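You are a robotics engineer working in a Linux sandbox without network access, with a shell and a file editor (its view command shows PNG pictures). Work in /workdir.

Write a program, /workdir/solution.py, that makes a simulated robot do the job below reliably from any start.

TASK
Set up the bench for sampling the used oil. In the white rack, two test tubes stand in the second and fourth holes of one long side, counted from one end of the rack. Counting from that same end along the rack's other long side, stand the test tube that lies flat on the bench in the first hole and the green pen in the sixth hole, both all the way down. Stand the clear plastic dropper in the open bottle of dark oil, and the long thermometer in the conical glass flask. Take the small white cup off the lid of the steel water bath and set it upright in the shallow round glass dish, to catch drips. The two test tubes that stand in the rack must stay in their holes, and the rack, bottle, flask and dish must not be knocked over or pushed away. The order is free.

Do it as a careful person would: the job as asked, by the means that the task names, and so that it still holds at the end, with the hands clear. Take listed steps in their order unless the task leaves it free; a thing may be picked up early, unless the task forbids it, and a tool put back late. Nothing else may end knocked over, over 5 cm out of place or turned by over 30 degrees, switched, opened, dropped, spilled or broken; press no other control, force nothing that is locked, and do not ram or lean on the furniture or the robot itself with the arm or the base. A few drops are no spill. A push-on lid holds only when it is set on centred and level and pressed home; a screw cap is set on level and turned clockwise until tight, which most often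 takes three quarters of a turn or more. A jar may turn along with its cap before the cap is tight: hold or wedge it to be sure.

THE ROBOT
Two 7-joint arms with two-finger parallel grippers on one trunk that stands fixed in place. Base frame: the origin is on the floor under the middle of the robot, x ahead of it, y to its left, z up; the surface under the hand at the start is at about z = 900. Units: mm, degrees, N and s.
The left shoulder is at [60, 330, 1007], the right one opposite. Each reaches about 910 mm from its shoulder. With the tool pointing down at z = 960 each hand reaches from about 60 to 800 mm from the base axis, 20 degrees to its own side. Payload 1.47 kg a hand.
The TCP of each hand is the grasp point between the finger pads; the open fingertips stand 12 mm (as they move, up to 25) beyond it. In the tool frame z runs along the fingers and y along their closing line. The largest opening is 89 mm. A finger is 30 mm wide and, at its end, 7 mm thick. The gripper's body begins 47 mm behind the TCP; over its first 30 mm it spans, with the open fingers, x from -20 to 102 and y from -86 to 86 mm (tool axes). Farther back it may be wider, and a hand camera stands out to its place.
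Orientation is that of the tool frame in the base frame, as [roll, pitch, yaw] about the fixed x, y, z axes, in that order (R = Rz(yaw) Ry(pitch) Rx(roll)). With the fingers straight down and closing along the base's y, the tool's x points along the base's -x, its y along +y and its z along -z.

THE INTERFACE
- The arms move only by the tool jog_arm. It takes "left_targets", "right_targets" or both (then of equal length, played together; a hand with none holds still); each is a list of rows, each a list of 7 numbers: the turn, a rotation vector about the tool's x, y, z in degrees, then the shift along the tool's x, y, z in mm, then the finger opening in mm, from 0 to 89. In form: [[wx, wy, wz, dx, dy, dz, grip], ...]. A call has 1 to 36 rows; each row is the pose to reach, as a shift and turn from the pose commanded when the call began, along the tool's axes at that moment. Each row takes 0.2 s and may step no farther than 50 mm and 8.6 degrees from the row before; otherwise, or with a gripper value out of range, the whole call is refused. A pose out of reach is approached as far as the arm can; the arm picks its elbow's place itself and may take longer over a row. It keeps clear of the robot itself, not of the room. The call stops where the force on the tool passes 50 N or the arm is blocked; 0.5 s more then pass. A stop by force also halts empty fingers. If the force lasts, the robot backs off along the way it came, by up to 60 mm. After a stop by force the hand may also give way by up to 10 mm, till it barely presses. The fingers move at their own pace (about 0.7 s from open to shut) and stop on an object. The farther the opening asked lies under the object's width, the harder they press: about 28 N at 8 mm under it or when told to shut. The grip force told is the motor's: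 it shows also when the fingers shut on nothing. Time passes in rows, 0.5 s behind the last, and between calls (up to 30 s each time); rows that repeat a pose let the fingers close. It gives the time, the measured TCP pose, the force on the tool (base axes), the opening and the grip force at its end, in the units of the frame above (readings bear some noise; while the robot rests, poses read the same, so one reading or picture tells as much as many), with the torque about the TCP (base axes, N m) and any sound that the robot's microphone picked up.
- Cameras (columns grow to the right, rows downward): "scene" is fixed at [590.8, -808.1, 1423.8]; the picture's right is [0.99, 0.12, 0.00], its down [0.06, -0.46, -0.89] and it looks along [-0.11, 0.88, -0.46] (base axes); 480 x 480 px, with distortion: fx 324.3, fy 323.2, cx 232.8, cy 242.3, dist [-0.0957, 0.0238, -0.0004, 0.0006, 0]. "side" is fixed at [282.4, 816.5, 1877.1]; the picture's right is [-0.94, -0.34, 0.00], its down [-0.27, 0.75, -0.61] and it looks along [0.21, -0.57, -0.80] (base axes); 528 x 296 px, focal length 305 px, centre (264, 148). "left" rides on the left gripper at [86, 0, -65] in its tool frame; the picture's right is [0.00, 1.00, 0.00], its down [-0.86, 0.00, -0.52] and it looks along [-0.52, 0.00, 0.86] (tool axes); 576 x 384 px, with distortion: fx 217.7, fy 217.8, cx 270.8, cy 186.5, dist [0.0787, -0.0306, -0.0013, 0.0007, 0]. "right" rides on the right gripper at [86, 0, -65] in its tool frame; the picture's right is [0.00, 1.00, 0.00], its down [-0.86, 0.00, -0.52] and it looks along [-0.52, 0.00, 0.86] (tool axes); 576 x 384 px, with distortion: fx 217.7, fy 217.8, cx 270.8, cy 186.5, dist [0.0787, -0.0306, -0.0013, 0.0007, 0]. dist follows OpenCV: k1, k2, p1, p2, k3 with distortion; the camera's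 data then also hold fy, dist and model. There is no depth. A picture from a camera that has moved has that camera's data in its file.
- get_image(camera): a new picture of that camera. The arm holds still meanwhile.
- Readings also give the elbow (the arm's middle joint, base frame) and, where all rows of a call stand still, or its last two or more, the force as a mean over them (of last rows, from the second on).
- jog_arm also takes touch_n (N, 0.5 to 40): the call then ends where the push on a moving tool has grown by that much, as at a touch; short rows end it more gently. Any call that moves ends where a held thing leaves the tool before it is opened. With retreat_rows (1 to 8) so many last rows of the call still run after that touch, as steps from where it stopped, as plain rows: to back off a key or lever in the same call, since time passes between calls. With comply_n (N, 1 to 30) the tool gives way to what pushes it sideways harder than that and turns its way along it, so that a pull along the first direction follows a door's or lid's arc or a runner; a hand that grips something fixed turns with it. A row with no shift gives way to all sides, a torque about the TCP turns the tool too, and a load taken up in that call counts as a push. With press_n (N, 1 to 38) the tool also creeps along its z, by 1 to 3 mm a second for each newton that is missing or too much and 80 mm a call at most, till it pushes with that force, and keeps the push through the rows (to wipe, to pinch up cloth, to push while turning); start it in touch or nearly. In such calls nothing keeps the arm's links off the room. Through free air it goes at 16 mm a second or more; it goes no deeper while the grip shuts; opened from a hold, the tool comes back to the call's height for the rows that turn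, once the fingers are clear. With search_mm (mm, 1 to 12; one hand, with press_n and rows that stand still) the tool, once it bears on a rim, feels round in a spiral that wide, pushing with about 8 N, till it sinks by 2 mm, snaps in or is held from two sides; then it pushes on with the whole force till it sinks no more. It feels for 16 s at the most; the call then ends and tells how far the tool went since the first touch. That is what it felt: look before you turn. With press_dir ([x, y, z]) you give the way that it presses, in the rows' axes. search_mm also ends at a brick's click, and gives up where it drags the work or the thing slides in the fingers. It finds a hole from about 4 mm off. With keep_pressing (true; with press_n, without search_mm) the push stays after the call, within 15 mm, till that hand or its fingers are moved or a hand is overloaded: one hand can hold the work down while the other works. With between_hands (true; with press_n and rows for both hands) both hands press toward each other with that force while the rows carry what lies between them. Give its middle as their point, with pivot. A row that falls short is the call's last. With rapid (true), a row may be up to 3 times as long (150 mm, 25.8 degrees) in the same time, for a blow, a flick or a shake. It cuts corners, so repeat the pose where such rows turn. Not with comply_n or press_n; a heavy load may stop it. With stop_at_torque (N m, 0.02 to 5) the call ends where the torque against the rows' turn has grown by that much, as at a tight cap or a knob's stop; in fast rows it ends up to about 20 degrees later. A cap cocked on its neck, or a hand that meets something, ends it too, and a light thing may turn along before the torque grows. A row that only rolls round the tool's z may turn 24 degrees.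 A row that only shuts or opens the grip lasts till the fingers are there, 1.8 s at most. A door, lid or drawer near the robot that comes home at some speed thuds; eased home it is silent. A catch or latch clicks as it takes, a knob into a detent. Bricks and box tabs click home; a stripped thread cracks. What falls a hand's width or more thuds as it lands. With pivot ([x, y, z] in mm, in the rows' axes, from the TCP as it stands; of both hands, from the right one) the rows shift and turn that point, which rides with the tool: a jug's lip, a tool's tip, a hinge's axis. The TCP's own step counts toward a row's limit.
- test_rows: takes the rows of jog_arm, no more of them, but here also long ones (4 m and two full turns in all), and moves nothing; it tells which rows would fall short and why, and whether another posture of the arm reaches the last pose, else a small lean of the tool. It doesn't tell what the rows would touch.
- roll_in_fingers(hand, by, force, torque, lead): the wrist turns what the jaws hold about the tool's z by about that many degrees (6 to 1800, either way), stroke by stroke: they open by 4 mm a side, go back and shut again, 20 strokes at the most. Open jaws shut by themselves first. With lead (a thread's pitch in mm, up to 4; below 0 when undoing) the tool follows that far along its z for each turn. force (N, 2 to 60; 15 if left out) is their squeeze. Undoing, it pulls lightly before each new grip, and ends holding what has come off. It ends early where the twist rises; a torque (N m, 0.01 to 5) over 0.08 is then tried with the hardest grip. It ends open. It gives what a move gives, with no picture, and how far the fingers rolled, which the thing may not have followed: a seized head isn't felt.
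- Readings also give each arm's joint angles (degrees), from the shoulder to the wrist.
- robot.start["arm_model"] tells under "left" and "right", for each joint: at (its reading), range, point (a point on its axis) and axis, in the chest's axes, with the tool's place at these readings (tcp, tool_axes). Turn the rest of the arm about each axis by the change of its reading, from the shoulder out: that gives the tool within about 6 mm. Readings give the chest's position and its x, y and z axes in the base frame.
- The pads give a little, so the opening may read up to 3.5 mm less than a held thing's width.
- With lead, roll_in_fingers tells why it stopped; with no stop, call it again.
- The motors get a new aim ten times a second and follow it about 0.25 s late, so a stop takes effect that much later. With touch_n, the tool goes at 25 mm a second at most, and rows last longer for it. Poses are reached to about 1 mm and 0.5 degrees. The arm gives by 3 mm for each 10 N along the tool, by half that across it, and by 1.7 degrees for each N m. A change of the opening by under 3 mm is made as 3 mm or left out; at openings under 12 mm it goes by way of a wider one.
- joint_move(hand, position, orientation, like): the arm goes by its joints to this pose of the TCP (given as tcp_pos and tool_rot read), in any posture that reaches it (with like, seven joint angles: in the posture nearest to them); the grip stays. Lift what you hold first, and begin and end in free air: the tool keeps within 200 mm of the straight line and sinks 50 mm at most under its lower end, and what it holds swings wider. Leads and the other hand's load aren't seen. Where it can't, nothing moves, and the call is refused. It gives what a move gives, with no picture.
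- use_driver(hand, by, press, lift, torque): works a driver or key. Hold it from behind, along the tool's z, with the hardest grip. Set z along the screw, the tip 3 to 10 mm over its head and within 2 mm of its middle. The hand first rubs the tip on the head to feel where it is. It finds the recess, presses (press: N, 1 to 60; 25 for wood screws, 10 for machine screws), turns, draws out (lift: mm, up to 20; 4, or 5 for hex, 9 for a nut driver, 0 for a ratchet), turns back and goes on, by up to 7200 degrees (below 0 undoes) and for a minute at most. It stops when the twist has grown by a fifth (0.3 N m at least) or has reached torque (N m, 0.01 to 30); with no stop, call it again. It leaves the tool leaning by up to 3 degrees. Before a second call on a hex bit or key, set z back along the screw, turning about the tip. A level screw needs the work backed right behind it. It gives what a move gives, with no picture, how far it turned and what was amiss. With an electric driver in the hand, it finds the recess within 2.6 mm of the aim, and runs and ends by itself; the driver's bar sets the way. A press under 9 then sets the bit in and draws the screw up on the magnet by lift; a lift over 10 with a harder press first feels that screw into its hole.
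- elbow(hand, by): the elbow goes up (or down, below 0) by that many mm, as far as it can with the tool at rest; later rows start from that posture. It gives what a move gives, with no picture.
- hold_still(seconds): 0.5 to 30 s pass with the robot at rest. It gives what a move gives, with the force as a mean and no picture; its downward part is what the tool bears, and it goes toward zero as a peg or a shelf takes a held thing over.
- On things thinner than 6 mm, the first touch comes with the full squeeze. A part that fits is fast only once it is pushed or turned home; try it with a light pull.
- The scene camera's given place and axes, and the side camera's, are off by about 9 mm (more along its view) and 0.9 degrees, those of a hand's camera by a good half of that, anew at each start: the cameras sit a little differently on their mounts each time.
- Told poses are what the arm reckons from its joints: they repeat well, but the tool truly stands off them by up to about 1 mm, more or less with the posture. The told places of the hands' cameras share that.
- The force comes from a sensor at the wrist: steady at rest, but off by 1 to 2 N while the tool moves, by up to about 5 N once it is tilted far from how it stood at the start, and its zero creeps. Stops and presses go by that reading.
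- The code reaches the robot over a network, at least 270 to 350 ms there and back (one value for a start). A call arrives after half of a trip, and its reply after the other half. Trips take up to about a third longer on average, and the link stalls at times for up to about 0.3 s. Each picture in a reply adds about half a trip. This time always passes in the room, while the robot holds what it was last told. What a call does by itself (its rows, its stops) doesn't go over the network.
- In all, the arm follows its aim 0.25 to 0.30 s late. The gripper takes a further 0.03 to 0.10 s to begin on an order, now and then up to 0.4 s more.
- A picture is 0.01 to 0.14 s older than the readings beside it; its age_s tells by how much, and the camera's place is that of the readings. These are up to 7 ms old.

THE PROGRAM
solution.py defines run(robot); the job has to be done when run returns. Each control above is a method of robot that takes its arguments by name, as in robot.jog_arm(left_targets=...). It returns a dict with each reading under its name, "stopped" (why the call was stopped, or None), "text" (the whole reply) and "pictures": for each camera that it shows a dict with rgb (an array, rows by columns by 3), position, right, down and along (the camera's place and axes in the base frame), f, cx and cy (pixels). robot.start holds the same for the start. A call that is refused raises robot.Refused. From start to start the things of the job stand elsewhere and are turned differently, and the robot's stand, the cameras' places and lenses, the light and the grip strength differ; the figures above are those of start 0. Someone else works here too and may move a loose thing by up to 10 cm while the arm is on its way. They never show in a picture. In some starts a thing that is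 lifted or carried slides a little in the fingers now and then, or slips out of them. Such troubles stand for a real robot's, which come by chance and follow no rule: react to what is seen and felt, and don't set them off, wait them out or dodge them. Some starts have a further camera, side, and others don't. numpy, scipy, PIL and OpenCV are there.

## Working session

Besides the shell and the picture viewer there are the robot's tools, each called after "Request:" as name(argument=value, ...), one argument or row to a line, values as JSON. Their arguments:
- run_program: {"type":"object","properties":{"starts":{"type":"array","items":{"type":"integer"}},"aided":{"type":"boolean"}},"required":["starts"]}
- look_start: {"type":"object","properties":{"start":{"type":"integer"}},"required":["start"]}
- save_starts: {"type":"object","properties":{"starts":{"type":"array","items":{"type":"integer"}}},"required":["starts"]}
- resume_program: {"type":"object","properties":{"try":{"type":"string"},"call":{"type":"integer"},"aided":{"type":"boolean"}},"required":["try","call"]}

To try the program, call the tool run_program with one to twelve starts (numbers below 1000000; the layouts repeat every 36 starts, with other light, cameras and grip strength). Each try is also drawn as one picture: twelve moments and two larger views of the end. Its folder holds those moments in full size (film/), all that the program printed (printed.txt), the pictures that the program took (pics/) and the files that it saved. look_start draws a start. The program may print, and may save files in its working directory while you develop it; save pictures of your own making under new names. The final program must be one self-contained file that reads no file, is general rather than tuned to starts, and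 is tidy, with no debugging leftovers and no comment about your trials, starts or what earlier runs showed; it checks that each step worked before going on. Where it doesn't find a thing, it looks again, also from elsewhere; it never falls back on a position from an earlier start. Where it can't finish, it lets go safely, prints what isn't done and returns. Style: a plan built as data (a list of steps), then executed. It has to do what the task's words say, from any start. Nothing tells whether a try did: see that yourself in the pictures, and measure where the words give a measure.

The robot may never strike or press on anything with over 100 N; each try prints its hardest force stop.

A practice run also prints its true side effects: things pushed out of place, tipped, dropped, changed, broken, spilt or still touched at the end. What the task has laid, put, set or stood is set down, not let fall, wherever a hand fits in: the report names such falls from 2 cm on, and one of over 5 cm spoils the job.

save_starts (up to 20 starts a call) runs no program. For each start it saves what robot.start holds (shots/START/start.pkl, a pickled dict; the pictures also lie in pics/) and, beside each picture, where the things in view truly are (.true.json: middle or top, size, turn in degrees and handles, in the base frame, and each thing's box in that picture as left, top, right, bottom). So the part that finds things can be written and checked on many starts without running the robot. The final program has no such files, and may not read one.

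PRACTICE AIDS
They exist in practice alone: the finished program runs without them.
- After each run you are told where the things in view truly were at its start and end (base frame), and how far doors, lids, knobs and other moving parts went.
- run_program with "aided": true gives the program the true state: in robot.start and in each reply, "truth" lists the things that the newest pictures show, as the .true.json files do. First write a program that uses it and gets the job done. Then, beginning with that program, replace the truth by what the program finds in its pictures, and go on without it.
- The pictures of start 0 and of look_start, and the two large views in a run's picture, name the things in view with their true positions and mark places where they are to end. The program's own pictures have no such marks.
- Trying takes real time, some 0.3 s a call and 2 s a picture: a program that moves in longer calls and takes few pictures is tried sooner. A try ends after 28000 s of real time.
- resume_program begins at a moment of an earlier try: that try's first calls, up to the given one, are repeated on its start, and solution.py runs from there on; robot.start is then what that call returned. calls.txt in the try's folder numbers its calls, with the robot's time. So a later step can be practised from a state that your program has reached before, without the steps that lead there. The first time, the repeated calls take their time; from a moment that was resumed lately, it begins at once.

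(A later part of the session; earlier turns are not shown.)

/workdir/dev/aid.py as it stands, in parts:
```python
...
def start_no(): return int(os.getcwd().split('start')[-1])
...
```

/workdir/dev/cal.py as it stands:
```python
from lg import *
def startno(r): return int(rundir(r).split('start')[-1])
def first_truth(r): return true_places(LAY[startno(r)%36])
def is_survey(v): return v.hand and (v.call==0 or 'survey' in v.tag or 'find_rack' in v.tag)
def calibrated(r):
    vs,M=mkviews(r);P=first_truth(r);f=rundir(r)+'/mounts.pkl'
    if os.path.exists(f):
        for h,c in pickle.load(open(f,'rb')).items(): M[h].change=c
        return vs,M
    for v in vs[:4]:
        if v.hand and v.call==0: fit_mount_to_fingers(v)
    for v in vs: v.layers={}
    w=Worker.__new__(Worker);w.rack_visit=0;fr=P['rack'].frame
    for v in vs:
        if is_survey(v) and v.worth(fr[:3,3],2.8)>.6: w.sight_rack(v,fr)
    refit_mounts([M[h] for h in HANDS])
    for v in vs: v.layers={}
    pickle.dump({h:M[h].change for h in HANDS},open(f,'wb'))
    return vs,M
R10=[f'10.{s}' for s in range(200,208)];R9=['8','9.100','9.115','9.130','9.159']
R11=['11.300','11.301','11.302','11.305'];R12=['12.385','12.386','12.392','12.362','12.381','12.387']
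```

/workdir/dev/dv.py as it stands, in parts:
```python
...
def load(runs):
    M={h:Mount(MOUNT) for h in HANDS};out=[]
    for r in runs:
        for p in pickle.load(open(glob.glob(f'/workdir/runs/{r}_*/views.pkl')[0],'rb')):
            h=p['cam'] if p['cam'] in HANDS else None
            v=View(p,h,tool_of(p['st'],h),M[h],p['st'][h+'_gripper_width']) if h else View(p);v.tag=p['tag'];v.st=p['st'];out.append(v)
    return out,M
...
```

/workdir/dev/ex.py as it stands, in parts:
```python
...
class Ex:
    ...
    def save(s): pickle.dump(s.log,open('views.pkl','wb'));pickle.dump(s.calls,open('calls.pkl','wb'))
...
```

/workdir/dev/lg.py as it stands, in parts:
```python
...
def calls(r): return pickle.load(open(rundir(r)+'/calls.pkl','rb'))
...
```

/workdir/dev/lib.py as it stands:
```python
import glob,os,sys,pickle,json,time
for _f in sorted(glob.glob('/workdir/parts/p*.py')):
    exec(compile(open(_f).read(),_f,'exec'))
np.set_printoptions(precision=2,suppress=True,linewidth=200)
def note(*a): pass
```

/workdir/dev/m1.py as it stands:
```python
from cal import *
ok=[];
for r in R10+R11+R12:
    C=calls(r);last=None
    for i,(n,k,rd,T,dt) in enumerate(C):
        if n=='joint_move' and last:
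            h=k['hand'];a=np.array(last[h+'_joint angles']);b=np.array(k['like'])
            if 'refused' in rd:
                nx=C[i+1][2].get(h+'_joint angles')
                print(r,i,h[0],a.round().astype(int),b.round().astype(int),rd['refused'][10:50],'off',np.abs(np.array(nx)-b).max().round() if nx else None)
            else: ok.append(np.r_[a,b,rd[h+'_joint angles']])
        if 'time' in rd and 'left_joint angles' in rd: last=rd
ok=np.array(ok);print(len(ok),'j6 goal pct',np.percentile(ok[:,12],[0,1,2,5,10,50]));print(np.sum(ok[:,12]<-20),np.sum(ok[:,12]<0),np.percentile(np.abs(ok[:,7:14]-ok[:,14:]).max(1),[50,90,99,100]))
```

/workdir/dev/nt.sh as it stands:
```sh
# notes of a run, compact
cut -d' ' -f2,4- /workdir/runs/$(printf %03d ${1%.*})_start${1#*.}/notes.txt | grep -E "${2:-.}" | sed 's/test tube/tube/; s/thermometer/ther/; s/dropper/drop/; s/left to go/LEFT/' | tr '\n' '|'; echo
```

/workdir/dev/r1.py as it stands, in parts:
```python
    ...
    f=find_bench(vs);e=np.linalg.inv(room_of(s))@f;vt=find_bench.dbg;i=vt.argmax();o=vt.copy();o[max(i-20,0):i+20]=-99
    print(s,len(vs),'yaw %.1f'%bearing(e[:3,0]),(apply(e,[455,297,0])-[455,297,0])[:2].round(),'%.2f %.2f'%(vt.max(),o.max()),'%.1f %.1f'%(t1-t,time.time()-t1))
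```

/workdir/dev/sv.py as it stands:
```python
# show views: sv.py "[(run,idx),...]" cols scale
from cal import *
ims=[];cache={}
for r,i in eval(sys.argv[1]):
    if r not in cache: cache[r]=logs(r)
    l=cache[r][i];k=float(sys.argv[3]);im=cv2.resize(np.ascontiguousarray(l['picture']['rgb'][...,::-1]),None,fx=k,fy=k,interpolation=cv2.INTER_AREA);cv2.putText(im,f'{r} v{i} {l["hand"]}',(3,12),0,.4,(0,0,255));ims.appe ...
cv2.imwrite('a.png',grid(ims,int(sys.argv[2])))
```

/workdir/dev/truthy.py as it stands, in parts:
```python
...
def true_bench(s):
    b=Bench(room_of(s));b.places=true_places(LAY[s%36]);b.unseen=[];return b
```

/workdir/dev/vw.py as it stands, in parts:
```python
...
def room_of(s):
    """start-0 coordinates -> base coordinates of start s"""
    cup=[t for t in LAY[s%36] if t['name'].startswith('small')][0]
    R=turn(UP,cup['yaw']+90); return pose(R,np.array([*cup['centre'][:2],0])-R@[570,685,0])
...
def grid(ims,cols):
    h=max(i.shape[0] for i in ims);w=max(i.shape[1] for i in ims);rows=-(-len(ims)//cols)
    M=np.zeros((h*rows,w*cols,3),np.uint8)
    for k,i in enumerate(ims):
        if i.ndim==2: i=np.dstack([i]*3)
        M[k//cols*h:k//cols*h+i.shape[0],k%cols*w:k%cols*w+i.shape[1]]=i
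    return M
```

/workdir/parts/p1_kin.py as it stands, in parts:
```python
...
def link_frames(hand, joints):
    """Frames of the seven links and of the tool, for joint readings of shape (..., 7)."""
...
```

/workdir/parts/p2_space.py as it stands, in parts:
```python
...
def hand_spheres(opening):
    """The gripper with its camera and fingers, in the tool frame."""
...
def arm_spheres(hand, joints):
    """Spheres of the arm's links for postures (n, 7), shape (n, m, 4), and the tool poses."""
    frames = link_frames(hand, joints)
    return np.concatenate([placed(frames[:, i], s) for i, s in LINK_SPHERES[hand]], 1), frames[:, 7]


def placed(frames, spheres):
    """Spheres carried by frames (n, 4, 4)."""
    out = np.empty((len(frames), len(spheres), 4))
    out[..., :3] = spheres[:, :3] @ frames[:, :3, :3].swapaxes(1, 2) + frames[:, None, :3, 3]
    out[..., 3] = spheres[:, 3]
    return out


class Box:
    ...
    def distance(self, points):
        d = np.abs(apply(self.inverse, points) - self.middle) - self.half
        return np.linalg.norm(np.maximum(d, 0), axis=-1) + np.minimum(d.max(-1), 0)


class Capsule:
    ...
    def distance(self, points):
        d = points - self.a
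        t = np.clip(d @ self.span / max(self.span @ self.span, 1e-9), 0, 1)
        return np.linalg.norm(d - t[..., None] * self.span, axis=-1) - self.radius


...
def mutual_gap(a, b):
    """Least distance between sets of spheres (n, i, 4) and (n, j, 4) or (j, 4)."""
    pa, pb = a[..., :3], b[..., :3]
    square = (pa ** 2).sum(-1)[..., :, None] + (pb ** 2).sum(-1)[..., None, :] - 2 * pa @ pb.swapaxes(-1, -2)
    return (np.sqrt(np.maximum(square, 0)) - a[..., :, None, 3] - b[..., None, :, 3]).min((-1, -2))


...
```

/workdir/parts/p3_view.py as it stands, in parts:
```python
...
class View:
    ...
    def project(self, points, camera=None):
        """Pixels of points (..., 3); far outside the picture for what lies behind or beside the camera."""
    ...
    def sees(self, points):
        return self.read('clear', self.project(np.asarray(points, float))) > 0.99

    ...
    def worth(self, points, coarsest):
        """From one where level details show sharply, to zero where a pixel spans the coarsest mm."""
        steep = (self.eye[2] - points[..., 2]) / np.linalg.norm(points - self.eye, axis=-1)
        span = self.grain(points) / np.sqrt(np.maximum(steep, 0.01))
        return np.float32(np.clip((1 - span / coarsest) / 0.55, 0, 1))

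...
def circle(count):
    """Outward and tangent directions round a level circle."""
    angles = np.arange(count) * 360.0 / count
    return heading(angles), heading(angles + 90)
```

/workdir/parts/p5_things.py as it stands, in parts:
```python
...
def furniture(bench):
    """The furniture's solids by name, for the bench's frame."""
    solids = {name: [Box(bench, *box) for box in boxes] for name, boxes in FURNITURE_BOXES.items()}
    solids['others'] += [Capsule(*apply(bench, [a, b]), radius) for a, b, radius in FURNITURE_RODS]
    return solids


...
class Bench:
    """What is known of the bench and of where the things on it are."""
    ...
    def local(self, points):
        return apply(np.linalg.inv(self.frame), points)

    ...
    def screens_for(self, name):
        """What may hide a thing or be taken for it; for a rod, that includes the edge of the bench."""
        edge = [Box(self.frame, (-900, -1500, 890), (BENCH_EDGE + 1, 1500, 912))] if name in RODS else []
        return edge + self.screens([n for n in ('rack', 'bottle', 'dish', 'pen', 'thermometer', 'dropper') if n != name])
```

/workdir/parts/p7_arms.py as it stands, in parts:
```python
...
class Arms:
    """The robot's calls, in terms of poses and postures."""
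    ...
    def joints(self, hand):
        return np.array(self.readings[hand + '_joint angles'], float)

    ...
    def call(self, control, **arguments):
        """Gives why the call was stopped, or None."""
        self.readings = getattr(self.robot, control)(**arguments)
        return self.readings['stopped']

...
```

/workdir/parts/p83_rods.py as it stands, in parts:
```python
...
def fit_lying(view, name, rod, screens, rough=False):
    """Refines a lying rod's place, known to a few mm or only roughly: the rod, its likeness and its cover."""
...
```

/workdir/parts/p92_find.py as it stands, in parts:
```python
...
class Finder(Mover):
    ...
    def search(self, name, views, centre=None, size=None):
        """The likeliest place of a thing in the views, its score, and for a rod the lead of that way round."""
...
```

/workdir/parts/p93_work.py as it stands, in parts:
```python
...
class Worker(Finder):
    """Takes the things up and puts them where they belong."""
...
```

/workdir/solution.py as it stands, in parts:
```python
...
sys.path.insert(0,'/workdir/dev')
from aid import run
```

```bash
cd /workdir/dev; echo "R13=['13.428','13.423','13.411','13.412','13.401','13.404']" >> cal.py; bash nt.sh 13.423 'tube|rack'; bash nt.sh 13.411; bash nt.sh 13.428 'cup|refus';  bash nt.sh 13.412 'cup|refus|STOP|LEFT'
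```

```text
v15 rack 0.59|v19 standing tubes 1.1|v19 tube e-315,348.7,-165d 0.39 0.17|v19 grasp tube inf None None|v19 shift tube inf None None|v19 SETBACK Setback there is no way to take the tube|v19 grasp tube inf None None|v19 shift tube inf None None|v19 SETBACK Setback there is no way to take the tube|v19 grasp tube inf None None|v19 shift tube inf None None|v19 SETBACK Setback there is no way to take the tube|v22 stands rack e1.1 0.65 0.07|v23 over rack 0.00 0.01|v49 grasp tube inf None None|v49 shift tube inf None None|v49 SETBACK Setback there is no way to take the tube|v49 grasp tube inf None None|v49 shift tube inf None None|v49 SETBACK Setback there is no way to take the tube|v49 grasp tube inf None None|v49 shift tube inf None None|v49 SETBACK Setback there is no way to take the tube|
v14 rack 0.68|v18 standing tubes 0.71|v18 bottle e0.7 0.40 1.0|v18 flask e2.2 0.47 1.0|v18 dish e0.5 0.54 1.0|v18 pen e-0,-3.7,-0d 0.77 0.27|v18 ther e1,-0.4,-0d 0.47 0.09|v18 drop e-1,-1.1,1d 0.77 0.42|v18 tube e1,1.5,-0d 0.48 0.11|v18 grasp tube 34.0 left g122 p0|v19 lies tube e-1,2.1,-0d 0.51|v20 lies tube e-1,-1.9,2d 0.46|v20 grip tube -0.80 15.8|v21 stands rack e2.2 0.56 1.5|v22 over rack 0.00 0.00|v23 LEFT tube 0.00 64.5|v24 LEFT tube 6.0 -2.4|v25 in place tube 0.22|v25 grasp pen 24.6 left g114 p25|v26 lies pen e-5,-1.7,-1d 0.87|v27 lies pen e-6,-0.7,0d 0.71|v27 grip pen -0.67 11.9|v27 STOP stopped in row 7 (left hand): the held thing left the tool; the commanded pose is now the measured one|v27 SETBACK Dropped stopped in row 7 (left hand): the held thing left the tool; the commanded pose is now the measured one|v29 pen e1,0.0,1d 0.70 0.27|v29 grasp pen 21.3 left g114 p25|v30 lies pen e1,0.0,1d 0.85|v31 lies pen e1,0.0,0d 0.67|v31 grip pen -0.77 10.1|v32 stands rack e1.4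 0.68 1.4|v33 over rack 0.19 0.19|v34 LEFT pen 0.00 69.0|v35 LEFT pen 6.0 -2.0|v36 in place pen 0.26|v36 grasp drop 23.6 left g137 p25|v37 lies drop e-2,-2.1,2d 0.78|v38 lies drop e-3,-1.7,1d 0.70|v38 grip drop -0.67 13.0|v39 stands bottle e2.4 0.50 1.8|v40 over bottle 0.11 0.11|v41 LEFT drop 0.00 -3.4|v42 in place drop 0.42|v44 cup e130.4 0.01 1.0|v45 close cup e140.9 0.04 1.0 e140.7 0.04 1.0|v45 cup e140.7 0.04 1.0|v47 cup e358.7 0.07 1.0|v48 close cup e350.7 0.05 1.0 e350.7 0.05 1.0|v48 cup e350.7 0.05 1.0|v48 refused joint_move it found no way there; nothing moved|v60 cup e248.0 0.03 1.0|v61 close cup e892.7 0.03 1.0 e910.9 0.00 1.0|v61 cup e892.7 0.03 1.0|v61 SETBACK Missing the cup is not to be seen|v61 grasp ther 32.4 left g175 p0|v62 lies ther e1,0.6,-0d 0.76|v63 lies ther e0,0.1,-0d 0.74|v63 grip ther -0.80 10.8|v64 stands flask e1.0 0.46 2.1|v65 over flask 0.00 0.01|v66 LEFT ther 0.00 2.0|v67 in place ther 0.59|v69 cup e131.8 0.01 1.0|v70 close cup e106.1 0.07 1.0 e106.2 0.07 1.0|v70 cup e106.2 0.07 1.0|v72 cup e403.8 0.04 1.0|v73 close cup e338.7 0.05 1.0 e338.8 0.05 1.0|v73 cup e338.8 0.05 1.0|v73 refused joint_move it found no way there; nothing moved|v73 STOP stopped (left hand): the arm was blocked (forearm on something outside); the commanded pose is now the measured one|v84 cup e268.5 0.04 1.0|v85 close cup e917.7 0.03 1.0 e935.9 0.00 1.0|v85 cup e917.7 0.03 1.0|v85 SETBACK Missing the cup is not to be seen|
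v43 cup e0.5 0.54 1.0|v43 cup right 67|v43 refused joint_move it found no way there; nothing moved|v44 stands cup e1.6 0.35|v45 stands cup e1.5 0.42|v45 grip cup 4.4 4.5 29.2|v47 LEFT cup 2.8|v48 in place cup 0.60|
v9 refused joint_move it found no way there; nothing moved|v9 STOP stopped (left hand): the arm was blocked (forearm on something outside); the commanded pose is now the measured one|v39 cup e4.3 0.74 1.0|v39 cup left -30|v40 stands cup e0.9 0.16|v41 cup e3.8 0.55 1.0|v41 cup left -30|v42 stands cup e1.1 0.15|v43 stands cup e2.8 0.11|v43 grip cup 0.65 1.2 29.2|v45 LEFT cup -0.75|v46 in place cup 0.67|
```

```bash
cd /workdir/dev; cat > u12.py <<'E'
from cal import *
r,name,upto=sys.argv[1],sys.argv[2],int(sys.argv[3])
vs,M=calibrated(r);T=first_truth(r);B=Bench(room_of(startno(r)));B.places.update({k:T[k] for k in T if k!=name and k!='cup'})
w=Worker.__new__(Worker);w.bench=B;sv=[v for v in vs[:upto+1] if v.hand]
F=[];_w=lib.weigh_rod
def wr(*a): F.append(_w(*a));return F[-1]
lib.weigh_rod=wr
rod,sc,ld=w.search(name,sv);L=RODS[name].length
for f in F: print(B.local(f[0].foot).round(),B.local(f[0].at(L)).round(),'%.2f %.2f'%f[1:])
print('true',B.local(T[name].foot).round(),B.local(T[name].at(L)).round(),_w(sv,name,T[name],B.screens_for(name))[1:])
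ims=[]
for v in sorted(sv,key=lambda v:-v.worth(rod.at(L/2),4.)*v.sees(rod.at(L/2)))[:4]:
    im=np.ascontiguousarray(v.rgb[...,::-1]).copy()
    for p in v.project(rod.at(np.array([-10,L+10.]))): cv2.circle(im,(int(p[0]),int(p[1])),3,(0,0,255),1)
    cv2.putText(im,'%d %.2f'%(vs.index(v),fit_lying(v,name,rod,B.screens_for(name),True)[1]),(3,14),0,.5,(0,0,255));ims.append(im)
cv2.imwrite('a.png',grid(ims,2))
E
python u12.py 13.423 'test tube' 19
```

```text
Traceback (most recent call last):
  File "/workdir/dev/u12.py", line 5, in <module>
    F=[];_w=lib.weigh_rod
            ^^^
NameError: name 'lib' is not defined
```

View /workdir/dev/a.png

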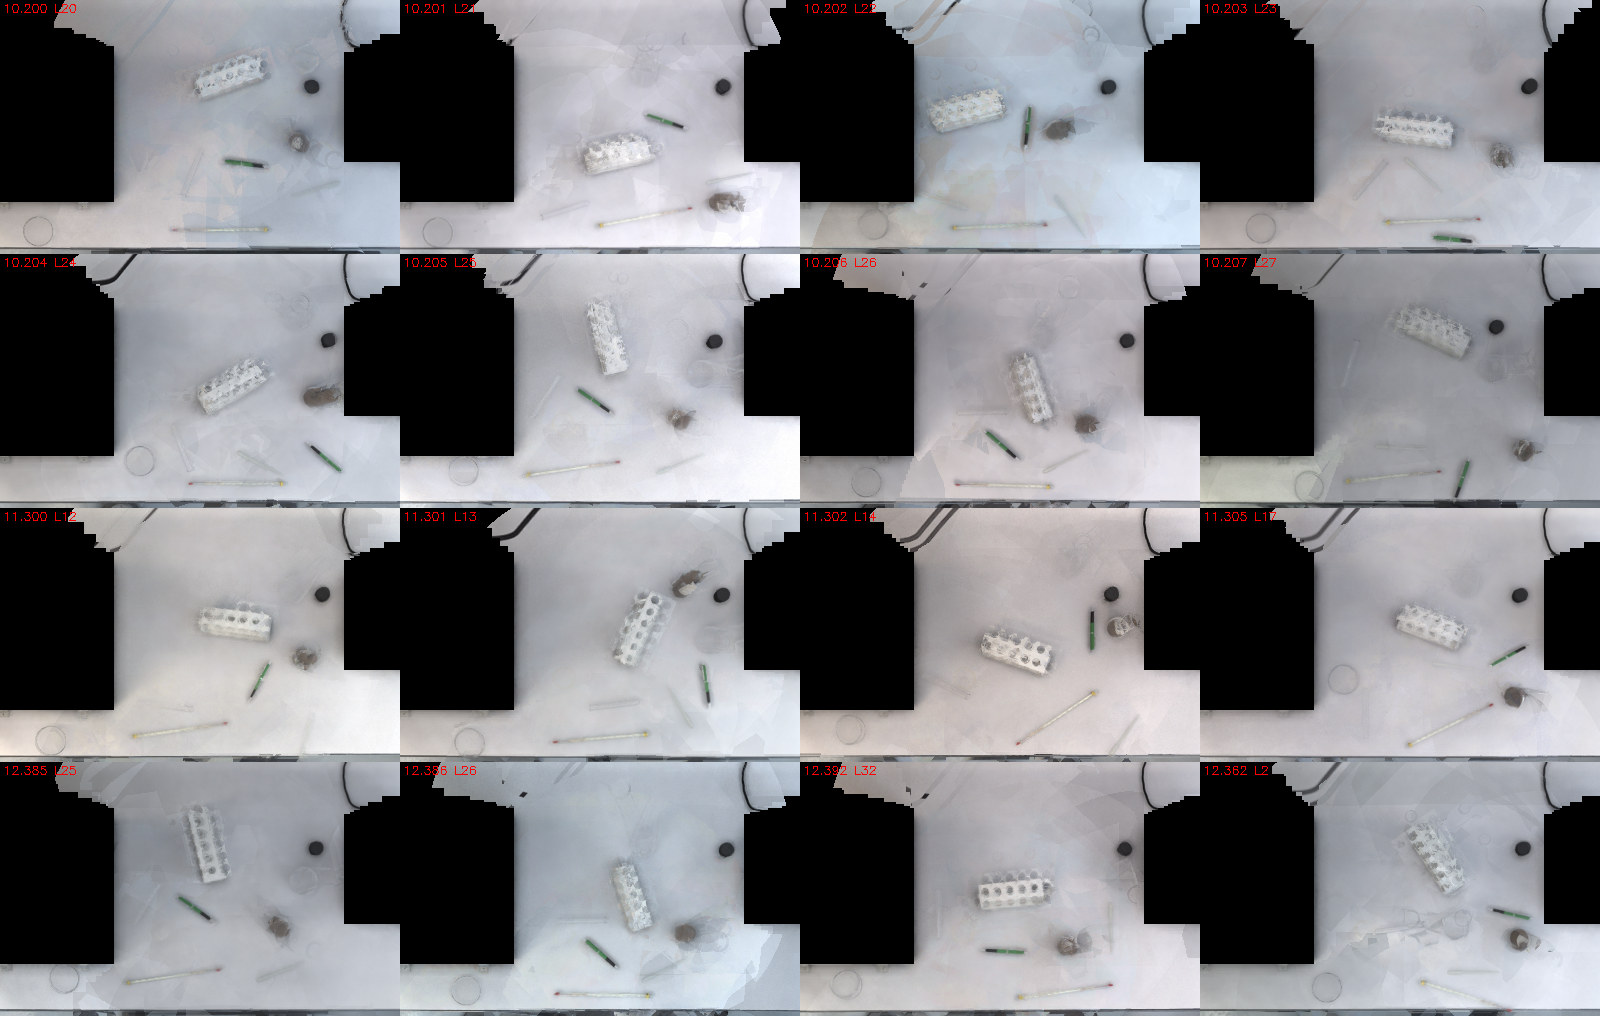

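```bash
cd /workdir/dev; sed -i '1a import lib' u12.py; python u12.py 13.423 'test tube' 19
```

```text
[656. 211. 908.] [801. 172. 908.] 0.38 0.07
[596. 620. 908.] [446. 623. 908.] 0.28 0.09
[803. 171. 908.] [659. 212. 908.] 0.19 0.04
[341. 390. 908.] [490. 381. 908.] 0.20 0.05
true [657. 211. 908.] [801. 167. 908.] (0.3637874032577387, 0.0606983847850574)
```

```bash
cd /workdir/dev; python sv.py "[('13.411',43),('13.411',44),('13.411',45),('13.411',46),('13.411',68),('13.411',69)]" 3 1; sed -i 's/R10+R11+R12/R13/' m1.py; python m1.py | sed 's/  */ /g' | cut -c1-150; python - <<'E'
from cal import *
for r,a,b in(('13.412',13,19),('13.411',249,255)):
  for i,(n,k,rd,T,dt) in enumerate(calls(r)[a:b]):
    print(r,a+i,n,np.round(k.get('like',[len(k.get('left_targets',[]))])),rd.get('refused') or (np.round(rd.get('left_joint angles',[])),rd.get('left_tcp_pos'),rd.get('left_wrist_force'),rd['stopped']))
E
```

```text
13.428 156 r [ -5 27 11 50 34 63 -48] [18 38 2 44 -8 32 8] o way there; nothing moved off 28.0
13.411 163 l [-22 -52 45 148 -17 97 111] [-26 -77 2 139 -26 101 43] o way there; nothing moved off 34.0
13.411 252 l [ 29 -51 2 153 -31 102 125] [ 30 -84 4 126 -30 124 59] o way there; nothing moved off 30.0
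13.412 16 l [ 25 -51 1 123 -31 80 52] [ 47 -88 7 117 -35 147 62] o way there; nothing moved off 27.0
13.401 162 l [ -16 10 0 55 -20 92 -141] [-22 -39 29 109 8 64 -12] o way there; nothing moved off 65.0
580 j6 goal pct [-66.06 7.83 9.51 16.52 26.58 78.84]
3 3 [ 1.55 4.46 39.49 212.31]
13.412 13 joint_move [ 60. -17. -27. 125. -58.  37.  69.] (array([ 58., -16., -24., 125., -57.,  37.,  69.]), [552.6, 104.2, 1118.4], [0.3, -0.2, 0.4], None)
13.412 14 get_image [0] (array([], dtype=float64), None, None, None)
13.412 15 joint_move [ 52. -52.  -9. 121. -46.  92.  65.] (array([ 25., -51.,   1., 123., -31.,  80.,  52.]), [363.8, 314.6, 1261.8], [0.3, 0.0, 0.0], None)
13.412 16 joint_move [ 47. -88.   7. 117. -35. 147.  62.] it found no way there; nothing moved
13.412 17 joint_move [ 36. -70.   4. 120. -33. 113.  57.] (array([ 74., -62.,   4., 117., -42., 128.,  84.]), [210.7, 337.8, 1263.0], [0.0, 0.0, 0.1], 'stopped (left hand): the arm was blocked (forearm on something outside); the commanded pose is now the measured one')
13.412 18 joint_move [ 23. -30.   4. 102. -33. 113.  97.] (array([ 22., -30.,   5., 103., -33., 113.,  97.]), [334.3, 336.2, 1253.9], [0.2, -0.3, 0.3], None)
13.411 249 joint_move [ 30. -48.  -1. 125. -42. 105. 106.] (array([ 26., -48.,   1., 125., -40., 103., 104.]), [310.3, 388.6, 1206.8], [0.1, 0.3, 0.4], None)
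13.411 250 joint_move [ 30. -51.   2. 153. -32. 102. 125.] (array([ 29., -51.,   2., 153., -31., 102., 125.]), [242.9, 377.2, 1020.7], [0.3, 0.2, 0.0], None)
13.411 251 get_image [0] (array([], dtype=float64), None, None, None)
13.411 252 joint_move [ 30. -84.   4. 126. -30. 124.  59.] it found no way there; nothing moved
13.411 253 joint_move [ 30. -68.   3. 140. -31. 113.  92.] (array([ 26., -68.,   4., 140., -30., 111.,  89.]), [205.4, 389.1, 1134.1], [0.3, 0.3, 0.0], None)
13.411 254 joint_move [ 30. -84.   4. 126. -30. 124.  59.] (array([ 71., -75.,  10., 124., -30., 142., 104.]), [118.5, 400.5, 1197.3], [-0.1, 0.1, 0.2], 'stopped (left hand): the arm was blocked (forearm on something outside); the commanded pose is now the measured one')
```

View /workdir/dev/a.png

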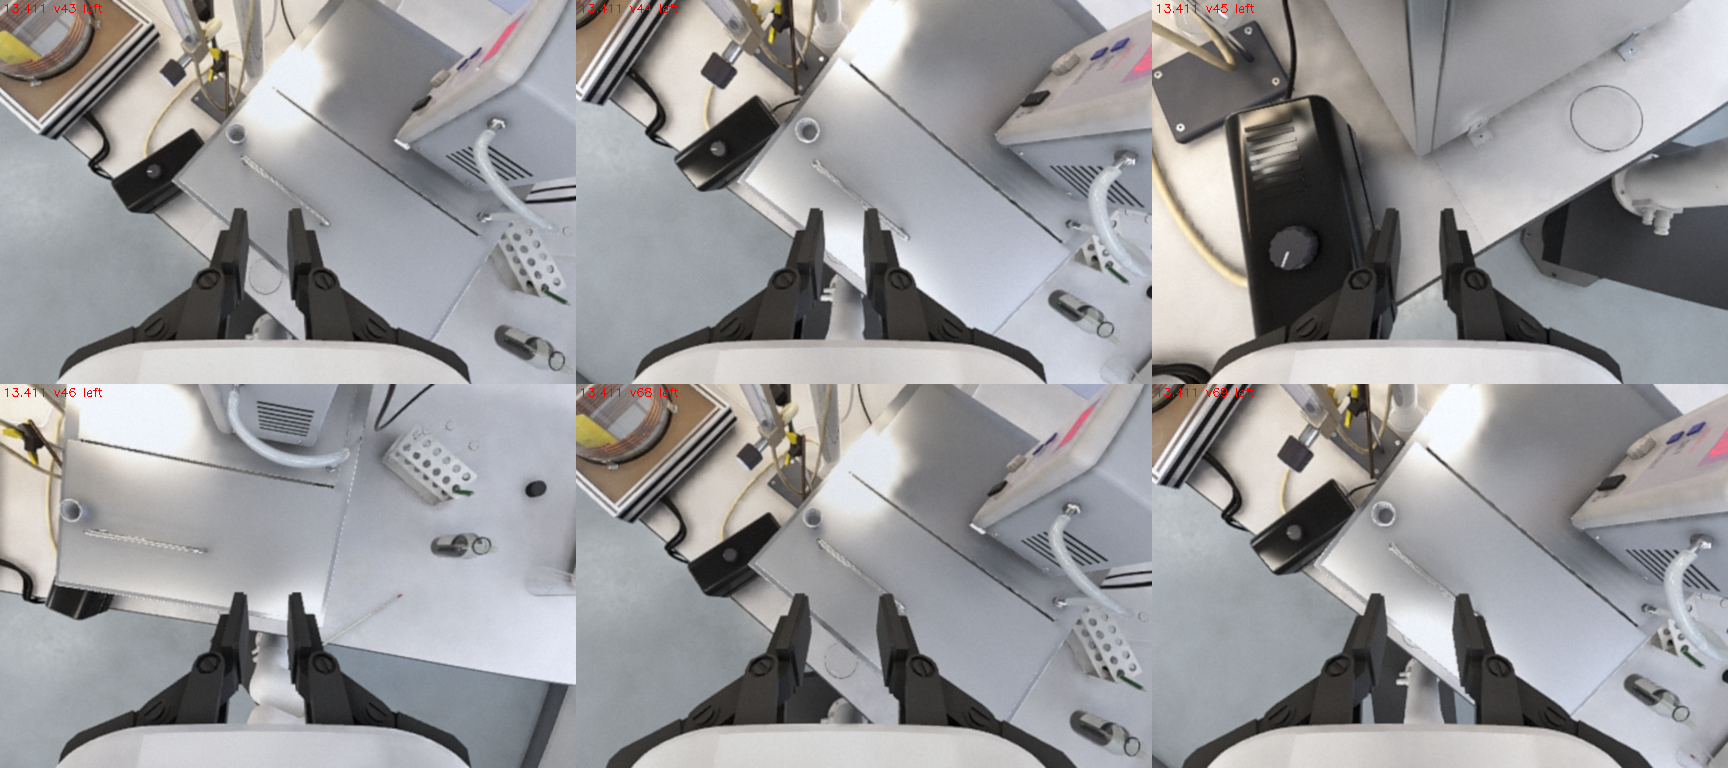

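```bash
cd /workdir/dev; cat > m2.py <<'E'
from cal import *
for r in R11+R12+R13:
    C=calls(r);last=None;B=true_bench(startno(r))
    for i,(n,k,rd,T,dt) in enumerate(C):
        if n=='joint_move' and last and 'refused' not in rd:
            h=k['hand'];a=np.array(last[h+'_joint angles']);b=np.array(k['like']);c=np.array(rd[h+'_joint angles'])
            e=link_frames(h,np.array([b,c]))[:,3,:3,3]
            if np.linalg.norm(e[0]-e[1])>40 or np.abs(b-c)[3:].max()>20:
                print(r,i,h[0],a.round().astype(int),b.round().astype(int),c.round().astype(int),'el',int(np.linalg.norm(e[0]-e[1])),'dt',round(rd['time']-last['time'],1),'BLK' if rd['stopped'] else '')
                if rd['stopped']:
                    L=arm_spheres(h,c[None])[0][0]
                    for nm,S in list(B.furniture.items())+[('trunk',TRUNK)]:
                        for s in S:
                            d=s.distance(L[BASE_COLUMN:,:3])-L[BASE_COLUMN:,3]
                            if d.min()<60: print('   ',nm,type(s).__name__,int(d.min()),L[BASE_COLUMN+d.argmin()].round(),B.local(L[BASE_COLUMN+d.argmin(),:3]).round())
        if 'time' in rd and 'left_joint angles' in rd: last=rd
E
python m2.py | sed 's/  */ /g; s/\[ /[/g'
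```

```text
11.301 100 l [7 -26 -8 98 1 64 0] [-30 -55 -4 88 1 100 0] [-138 -42 -11 80 69 144 -54] el 295 dt 4.7 
11.302 34 l [-43 -27 28 92 -9 84 26] [-28 -9 58 89 -16 41 31] [140 -36 -65 84 -81 74 57] el 186 dt 4.6 
11.305 38 l [-60 -45 0 95 0 125 76] [-67 -45 49 95 8 77 55] [-40 -27 44 94 -18 79 74] el 105 dt 2.0 
11.305 278 l [56 -23 -61 84 -35 68 20] [65 -56 -79 81 4 66 -64] [67 -30 -107 79 42 75 -84] el 107 dt 3.8 
11.305 286 l [52 -29 -32 94 -30 71 20] [45 -40 -34 118 -60 33 41] [-68 -19 38 85 -138 -44 150] el 219 dt 4.5 
12.392 29 r [12 -49 -44 102 -31 114 84] [6 -87 -15 123 -38 118 22] [-79 -61 -13 128 6 94 -42] el 374 dt 3.5 
12.392 31 r [-31 -58 -14 114 -19 129 -6] [6 -87 -15 123 -38 118 22] [-79 -61 -13 128 5 94 -41] el 374 dt 1.9 
12.392 33 r [-72 -54 -21 133 -2 105 -50] [6 -87 -15 123 -38 118 22] [-74 -62 -14 128 3 93 -38] el 358 dt 1.3 
12.392 35 r [-14 -62 -3 138 -3 97 -21] [6 -87 -15 123 -38 118 22] [-46 -70 -20 128 -14 96 -16] el 247 dt 2.4 
12.392 118 r [32 -49 -24 138 -61 89 54] [33 -76 -39 142 -71 79 50] [26 -70 -39 142 -66 71 47] el 45 dt 1.4 
12.392 119 r [26 -70 -39 142 -66 71 47] [33 -76 -39 142 -71 79 50] [26 -70 -39 143 -66 71 47] el 45 dt 1.0 
12.392 120 r [26 -70 -39 143 -66 71 47] [33 -76 -39 142 -71 79 50] [26 -70 -39 143 -66 71 47] el 45 dt 1.1 
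12.392 121 r [26 -70 -39 143 -66 71 47] [33 -76 -39 142 -71 79 50] [26 -70 -39 143 -66 71 47] el 45 dt 1.0 
12.392 318 r [26 -52 -14 134 -27 115 -42] [19 -68 -24 134 -49 53 36] [-8 -60 -15 137 -18 39 14] el 127 dt 3.4 
12.392 319 r [-8 -60 -15 137 -18 39 14] [4 -72 -40 135 -64 52 50] [-10 -62 -38 137 -48 39 41] el 80 dt 2.4 
12.392 320 r [-10 -62 -38 137 -48 39 41] [4 -72 -40 135 -64 52 50] [-11 -61 -38 137 -47 38 40] el 85 dt 1.8 
12.392 321 r [-11 -61 -38 137 -47 38 40] [4 -72 -40 135 -64 52 50] [-13 -60 -38 137 -44 37 38] el 96 dt 1.1 
12.362 74 r [53 47 -50 64 41 38 24] [51 64 -71 44 -16 34 78] [44 56 -45 41 -48 40 89] el 29 dt 3.7 
12.362 120 r [69 31 -51 86 -12 41 86] [61 55 -55 54 -49 76 92] [44 46 -14 52 -80 90 97] el 49 dt 3.5 
12.381 38 l [-53 -46 26 96 5 112 -77] [-86 -64 51 85 17 56 -26] [-38 -9 70 81 -70 82 17] el 235 dt 2.8 
13.428 139 r [-40 -42 -54 129 24 97 -82] [-26 -56 -43 122 77 105 -111] [-38 -47 -42 122 85 117 -112] el 63 dt 4.3 
13.423 161 r [-76 11 108 122 74 -56 -64] [-79 -20 107 121 48 -66 -42] [-23 21 72 115 34 -88 -74] el 160 dt 2.8 
13.411 17 l [28 -44 -19 124 -18 73 12] [29 -78 0 127 -26 118 51] [-77 -50 1 115 -163 -95 146] el 395 dt 6.1 
13.411 23 l [30 -84 1 128 -28 125 56] [-11 -88 -37 120 -31 116 -43] [-30 -73 -42 122 -21 106 -61] el 115 dt 3.7 
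13.411 24 l [-30 -73 -42 122 -21 106 -61] [-11 -88 -37 120 -31 116 -43] [-30 -73 -42 122 -21 106 -61] el 114 dt 1.1 
13.411 157 l [-31 -19 -11 59 -10 115 6] [-23 -52 15 115 -40 94 62] [29 -46 1 111 -63 123 81] el 176 dt 3.4 
13.411 166 l [-27 -77 2 139 -25 101 42] [-40 -87 -27 137 -26 100 -15] [-70 -72 -25 139 -9 90 -39] el 158 dt 2.7 
13.411 167 l [-70 -72 -25 139 -9 90 -39] [-40 -87 -27 137 -26 100 -15] [-70 -72 -25 139 -9 90 -39] el 158 dt 1.1 
13.411 168 l [-70 -72 -25 139 -9 90 -39] [-13 -99 -21 134 -37 115 6] [-70 -72 -25 139 -9 90 -39] el 294 dt 1.0 
13.411 169 l [-70 -72 -25 139 -9 90 -39] [-13 -99 -21 134 -37 115 6] [-70 -72 -25 139 -9 90 -39] el 294 dt 1.2 
13.411 246 l [10 -24 -25 58 -30 120 19] [12 -47 6 112 -56 113 76] [37 -46 -2 111 -66 128 84] el 83 dt 3.0 
13.411 254 l [26 -68 4 140 -30 111 89] [30 -84 4 126 -30 124 59] [71 -75 10 124 -30 142 104] el 194 dt 2.1 BLK
 bath Box -6 [47. 605. 1148. 50.] [411. 545. 1148.]
13.411 275 l [1 -48 -28 93 -20 112 41] [-31 -90 -27 135 -29 105 -9] [-68 -71 -26 137 -8 92 -40] el 202 dt 2.6 
13.411 276 l [-68 -71 -26 137 -8 92 -40] [-32 -91 -26 136 -30 104 -8] [-70 -72 -25 139 -9 90 -39] el 204 dt 1.2 
13.412 15 l [58 -16 -24 125 -57 37 69] [52 -52 -9 121 -46 92 65] [25 -51 1 123 -31 80 52] el 102 dt 2.6 
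13.412 17 l [25 -51 1 123 -31 80 52] [36 -70 4 120 -33 113 57] [74 -62 4 117 -42 128 84] el 163 dt 2.5 BLK
 bath Box -4 [75. 575. 1195. 50.] [410. 404. 1195.]
13.412 22 l [-12 -20 0 99 -21 101 72] [-46 -54 -29 104 -12 107 -39] [-72 -44 -24 104 2 105 -57] el 103 dt 3.6 
13.404 37 l [-58 -45 0 95 0 125 42] [-61 -42 42 100 7 76 39] [-27 -27 29 99 -19 79 58] el 110 dt 2.3 
```

```bash
cd /workdir/dev; cat > m3.py <<'E'
from cal import *
rows=[]
for r in R10+R11+R12+R13:
    C=calls(r);last=None
    for i,(n,k,rd,T,dt) in enumerate(C):
        if n=='joint_move' and last:
            h=k['hand'];a=np.array(last[h+'_joint angles']);b=np.array(k['like']);o=np.array(last[OTHER[h]+'_joint angles'])
            if 'refused' in rd: st,c=2,b
            else:
                c=np.array(rd[h+'_joint angles']);e=link_frames(h,np.array([b,c]))[:,3,:3,3];st=int(np.linalg.norm(e[0]-e[1])>40 or np.abs(b-c)[3:].max()>20)
            rows.append((r,i,h,a,b,c,o,st))
        if 'time' in rd and 'left_joint angles' in rd: last=rd
def feat(h,a,b,o):
    q=np.linspace(a,b,7);F=link_frames(h,q);L,T=arm_spheres(h,q);tool=placed(T,hand_spheres(89.))
    Lo,To=arm_spheres(OTHER[h],o[None]);O=np.concatenate([Lo[0],placed(To,hand_spheres(89.))[0]])
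    A=np.concatenate([L[:,BASE_COLUMN:],tool],1)
    own=np.minimum(mutual_gap(np.concatenate([L[:,BEYOND_ELBOW:],tool],1),L[:,:NEAR_SHOULDER]),mutual_gap(tool,L[:,NEAR_SHOULDER:BEYOND_ELBOW]))
    e=F[-1,3,:3,3]*[1,1 if h=='left' else -1,1];p=F[:,7,:3,3]
    return [*e,gap(A,TRUNK).min(),mutual_gap(A,O).min(),own.min(),np.linalg.norm(p-np.linspace(p[0],p[-1],7),axis=1).max(),min(p[0,2],p[-1,2])-p[:,2].min(),b[5],np.abs(a-b).max()]
X=np.array([feat(h,a,b,o) for r,i,h,a,b,c,o,st in rows]);S=np.array([x[-1] for x in rows]);pickle.dump((rows,X,S),open('m3.pkl','wb'))
print('ex ey ez trunk other own bulge sag j6 maxd');print(np.percentile(X[S==0],[0,.5,2,10,50,90,100],axis=0).round().astype(int))
seen=set()
for x,row in zip(X,rows):
    key=(row[0],tuple(row[4].round()))
    if row[-1] and key not in seen: seen.add(key);print(row[0],row[1],'R' if row[-1]==2 else 'o',*x.round().astype(int),'|',*(link_frames(row[2],row[5])[3,:3,3]*[1,1 if row[2]=='left' else -1,1]).round().astype(int)[:3*(row[-1]==1)])
E
python m3.py
```

```text
ex ey ez trunk other own bulge sag j6 maxd
[[-210   53 1090   -3   53   33    0    0  -76    0]
 [-177  116 1125   34   81   66    0    0  -56    2]
 [-144  150 1170   60  129   87    0    0   -3    5]
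 [ -79  191 1216   72  240   97    3    0   26   18]
 [  72  301 1278  173  360  133   22    0   72   46]
 [ 232  397 1302  190  401  133   59    1  110   89]
 [ 302  566 1305  208  475  133   92   24  142  129]]
10.200 6 o -122 550 1091 187 434 115 4 0 112 40 | -195 396 1146
10.200 9 o -170 506 1076 179 420 122 13 0 102 26 | -188 438 1132
10.206 42 o 204 246 1254 177 360 132 32 0 46 32 | 239 288 1241
11.300 214 R 217 281 1255 179 353 118 57 0 -51 86 |
11.300 219 R 250 283 1231 177 357 116 54 0 0 94 |
11.301 100 o -122 228 1219 98 323 133 55 0 100 37 | 170 217 1259
11.301 200 R 122 346 1298 167 372 133 85 0 -36 73 |
11.301 203 R 103 308 1301 196 396 133 30 0 27 61 |
11.302 34 o 64 282 1301 104 332 133 62 0 41 42 | 208 392 1258
11.302 141 R 130 362 1295 208 379 133 16 0 -26 69 |
11.305 38 o 27 147 1239 41 233 89 52 0 77 50 | 8 239 1286
11.305 254 R 134 201 1265 163 211 132 87 13 16 78 |
11.305 278 o 7 566 1181 196 404 133 9 0 66 84 | 45 497 1253
11.305 286 o -30 460 1259 186 393 133 25 0 33 39 | 70 267 1298
12.385 208 R 96 300 1301 180 407 133 23 0 -32 34 |
12.392 29 o -226 374 1075 176 401 103 10 0 118 62 | 5 105 1194
12.392 118 o -152 508 1117 179 416 133 9 0 79 27 | -162 473 1144
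12.392 318 o -172 434 1161 177 406 96 51 0 53 77 | -167 313 1199
12.392 319 o -202 384 1137 159 399 133 14 0 52 46 | -181 321 1182
12.392 337 R 237 247 1231 177 381 132 71 0 29 44 |
12.392 383 R 278 317 1209 185 405 132 35 0 47 33 |
12.362 74 o 269 150 1119 153 313 132 37 0 34 57 | 274 171 1139
12.362 120 o 223 128 1153 146 274 132 28 0 76 37 | 246 167 1172
12.362 141 R 73 344 1304 189 347 133 53 0 -26 55 |
12.362 143 R 2 390 1293 137 327 121 80 0 -49 73 |
12.362 145 R -99 300 1257 38 220 78 47 0 -14 43 |
12.362 149 R -104 295 1253 26 210 77 50 0 -13 44 |
12.362 153 R -89 330 1265 30 213 78 54 0 -13 55 |
12.362 155 R 52 381 1300 124 312 124 40 0 -48 84 |
12.362 157 R -78 333 1271 51 228 90 59 0 -14 52 |
12.362 214 R 118 286 1296 176 220 133 67 1 19 83 |
12.362 227 R 193 278 1268 86 172 133 79 0 -24 125 |
12.381 38 o 85 79 1166 29 179 108 30 0 56 56 | 67 273 1299
12.387 241 R 136 332 1295 163 381 133 32 0 -36 61 |
13.428 139 o -155 266 1202 142 367 120 50 0 105 53 | -108 241 1236
13.428 156 R 270 260 1206 177 383 132 36 16 32 56 |
13.423 161 o 87 209 1278 138 312 91 28 0 -66 31 | 191 331 1274
13.411 17 o -181 465 1118 178 410 111 20 0 118 44 | 19 145 1237
13.411 23 o -232 305 1059 150 397 97 32 0 116 99 | -190 224 1130
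13.411 157 o -119 239 1227 96 377 112 4 0 94 57 | -91 412 1250
13.411 163 R -184 208 1125 95 314 55 27 0 101 68 |
13.411 166 o -176 161 1071 101 350 133 10 0 100 57 | -53 90 1141
13.411 168 o -234 283 1011 -3 232 112 24 0 115 57 | -54 89 1140
13.411 246 o -114 361 1247 155 402 105 13 0 113 57 | -76 435 1250
13.411 252 R -188 472 1089 154 396 51 38 0 124 66 |
13.411 275 o -204 201 1055 125 372 125 30 0 105 50 | -58 95 1146
13.411 276 o -202 196 1049 3 237 129 11 0 104 37 | -54 90 1142
13.412 15 o -55 493 1228 174 374 133 34 0 92 55 | -117 412 1232
13.412 16 R -142 540 1069 137 407 56 37 0 147 68 |
13.412 17 o -149 478 1158 137 407 113 10 0 113 34 | -7 555 1190
13.412 22 o -106 197 1216 110 347 123 61 0 107 111 | -11 175 1251
13.401 162 R -70 251 1263 73 350 132 46 0 64 129 |
13.404 37 o 10 165 1250 50 253 103 45 0 76 49 | -11 266 1289
```

```bash
cd /workdir/dev; python - <<'E'
from cal import *
for r,i in(('11.302',34),('11.305',286),('13.412',15),('13.411',17),('13.412',13)):
    rd=calls(r)[i][2];print(r,i,[k for k in rd if not k.startswith(('left','right'))],'\n',rd['text'][:260].replace('\n',' | '))
print(calls('13.412')[16][2])
print(calls('13.412')[15][2]['text'][-500:])
E
python - <<'E'
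from PIL import Image
a=Image.open('/workdir/start0/pics/000_side.png').convert('RGB');b=Image.open('/workdir/runs/013_start412/film.png').convert('RGB');print(b.size)
b.resize((b.width*2//3,b.height*2//3)).save('/workdir/dev/a.png')
E
```

```text
11.302 34 ['stopped', 'text', 'time', 'chest position', 'chest axes'] 
 time: 66.2 | left_tcp_pos: [579.7, 20.7, 1338.6] | left_tool_rot: [175.5, -58.3, -6.3] | left_wrist_force: [-1.7, -1.4, -0.5] | left_moment: [0.09, -0.19, 0.2] | left_gripper_width: 88.7 | left_finger_force: 0.1 | left_joint angles: [140.1, -35.7, -65.0, 84.2, -81.3, 73.8, 
11.305 286 ['stopped', 'text', 'time', 'chest position', 'chest axes'] 
 time: 611.9 | left_tcp_pos: [553.9, 377.0, 1343.7] | left_tool_rot: [-178.9, -71.1, 5.0] | left_wrist_force: [1.4, -2.3, -1.0] | left_moment: [0.12, -0.07, 0.34] | left_gripper_width: 26.0 | left_finger_force: 0.0 | left_joint angles: [-68.4, -18.7, 37.7, 84.7, -137.6, -44.
13.412 15 ['stopped', 'text', 'time', 'chest position', 'chest axes'] 
 time: 25.9 | left_tcp_pos: [363.8, 314.6, 1261.8] | left_tool_rot: [176.0, -41.9, 30.5] | left_wrist_force: [0.3, 0.0, 0.0] | left_moment: [0.02, 0.03, 0.01] | left_gripper_width: 88.7 | left_finger_force: 0.1 | left_joint angles: [24.9, -51.1, 0.6, 123.2, -30.9, 79.5, 52.2
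13.411 17 ['stopped', 'text', 'time', 'chest position', 'chest axes'] 
 time: 36.2 | left_tcp_pos: [154.7, 407.4, 1201.0] | left_tool_rot: [179.4, -25.2, 37.2] | left_wrist_force: [0.1, -0.2, -0.1] | left_moment: [0.03, 0.01, 0.01] | left_gripper_width: 88.9 | left_finger_force: 0.1 | left_joint angles: [-77.1, -49.7, 1.3, 114.9, -163.0, -94.8,
13.412 13 ['stopped', 'text', 'time', 'chest position', 'chest axes'] 
 time: 23.3 | left_tcp_pos: [552.6, 104.2, 1118.4] | left_tool_rot: [-180.0, -50.1, 0.4] | left_wrist_force: [0.3, -0.2, 0.4] | left_moment: [0.04, 0.09, 0.01] | left_gripper_width: 88.7 | left_finger_force: 0.1 | left_joint angles: [57.6, -16.2, -24.5, 125.2, -56.8, 37.1, 6
{'refused': 'it found no way there; nothing moved'}
ft_joint angles: [24.9, -51.1, 0.6, 123.2, -30.9, 79.5, 52.2]
left_elbow: [-117.0, 412.0, 1232.0]
right_tcp_pos: [197.0, -567.2, 1262.8]
right_tool_rot: [175.1, 0.1, 30.0]
right_wrist_force: [0.2, -0.1, 0.0]
right_moment: [0.02, 0.02, 0.01]
right_gripper_width: 88.7
right_finger_force: 0.1
right_joint angles: [-56.2, -30.0, -1.9, 94.9, -1.3, 110.1, -88.4]
right_elbow: [1.9, -247.0, 1286.9]
chest position: [-0.1, -0.1, 1007.0]
chest axes: [[1.0, 0.0002, 0.0], [-0.0002, 1.0, 0.0], [0.0, 0.0, 1.0]]
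(1280, 1000)
```

View /workdir/dev/a.png

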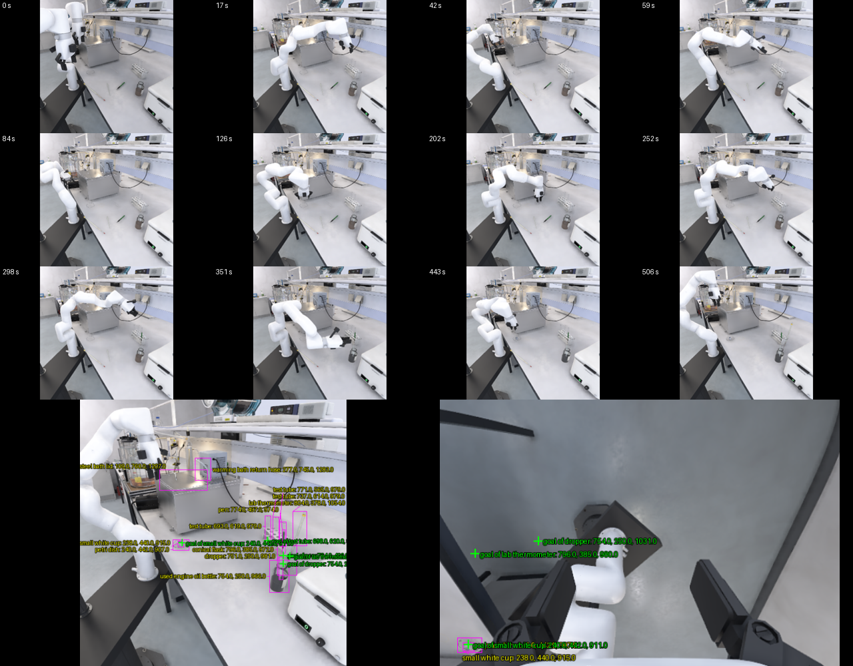

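```bash
cd /workdir/dev; cat > exp.py <<'E'
from aid import *
rows,X,S=pickle.load(open('/workdir/dev/m3.pkl','rb'))
R={(r[0],r[1]):r for r in rows}
CASES={0:[('11.302',34),('11.305',286),('11.305',278),('13.412',15),('11.301',100),('13.411',157),('13.412',22),('11.305',38),('13.412',17),('11.305',254),('12.362',214)],
       1:[('13.423',161),('11.300',219),('11.301',203),('12.392',337),('13.428',156),('11.302',141),('12.385',208),('13.428',139),('12.392',318),('12.362',120),('12.362',141)]}
def run(robot):
    A=Arms.__new__(Arms);A.robot=robot;A.readings=robot.start
    def mv(h,q):
        T=link_frames(h,q)[7]
        with warnings.catch_warnings():
            warnings.simplefilter('ignore');e=Rotation.from_matrix(T[:3,:3]).as_euler('xyz',degrees=True)
        try: st=A.call('joint_move',hand=h,position=T[:3,3].tolist(),orientation=e.tolist(),like=list(map(float,q)))
        except robot.Refused: return 'R'
        return '%.0f%s'%(np.abs(A.joints(h)-q).max(),'B' if st else '')
    def goto(h,q):
        for k in range(3):
            a=A.joints(h);n=int(np.abs(a-q).max()/45)+1
            o=[mv(h,p) for p in np.linspace(a,q,n+1)[1:]]
            if np.abs(A.joints(h)-q).max()<8: break
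            mv(h,np.array([0,-20,0,95,0,100,0.]))
        return o[-1]
    for h in HANDS: goto(h,np.array([-60,-30,0,95,0,110,0.]))
    out=[]
    for key in CASES[start_no()%2]:
        r,i,h,a,b,c,o,st=R[key]
        s=f'{key} at {goto(h,a)} direct {mv(h,b)} again {mv(h,b)} | back {goto(h,a)} steps '+' '.join(mv(h,p) for p in np.linspace(a,b,5)[1:])
        out.append(s);open('exp.txt','w').write('\n'.join(out)+'\n')
E
cp /workdir/solution.py stub.txt; cat stub.txt; sed 's/from aid/from exp/' stub.txt > /workdir/solution.py
```

```text
import sys
sys.path.insert(0,'/workdir/dev')
from aid import run
```

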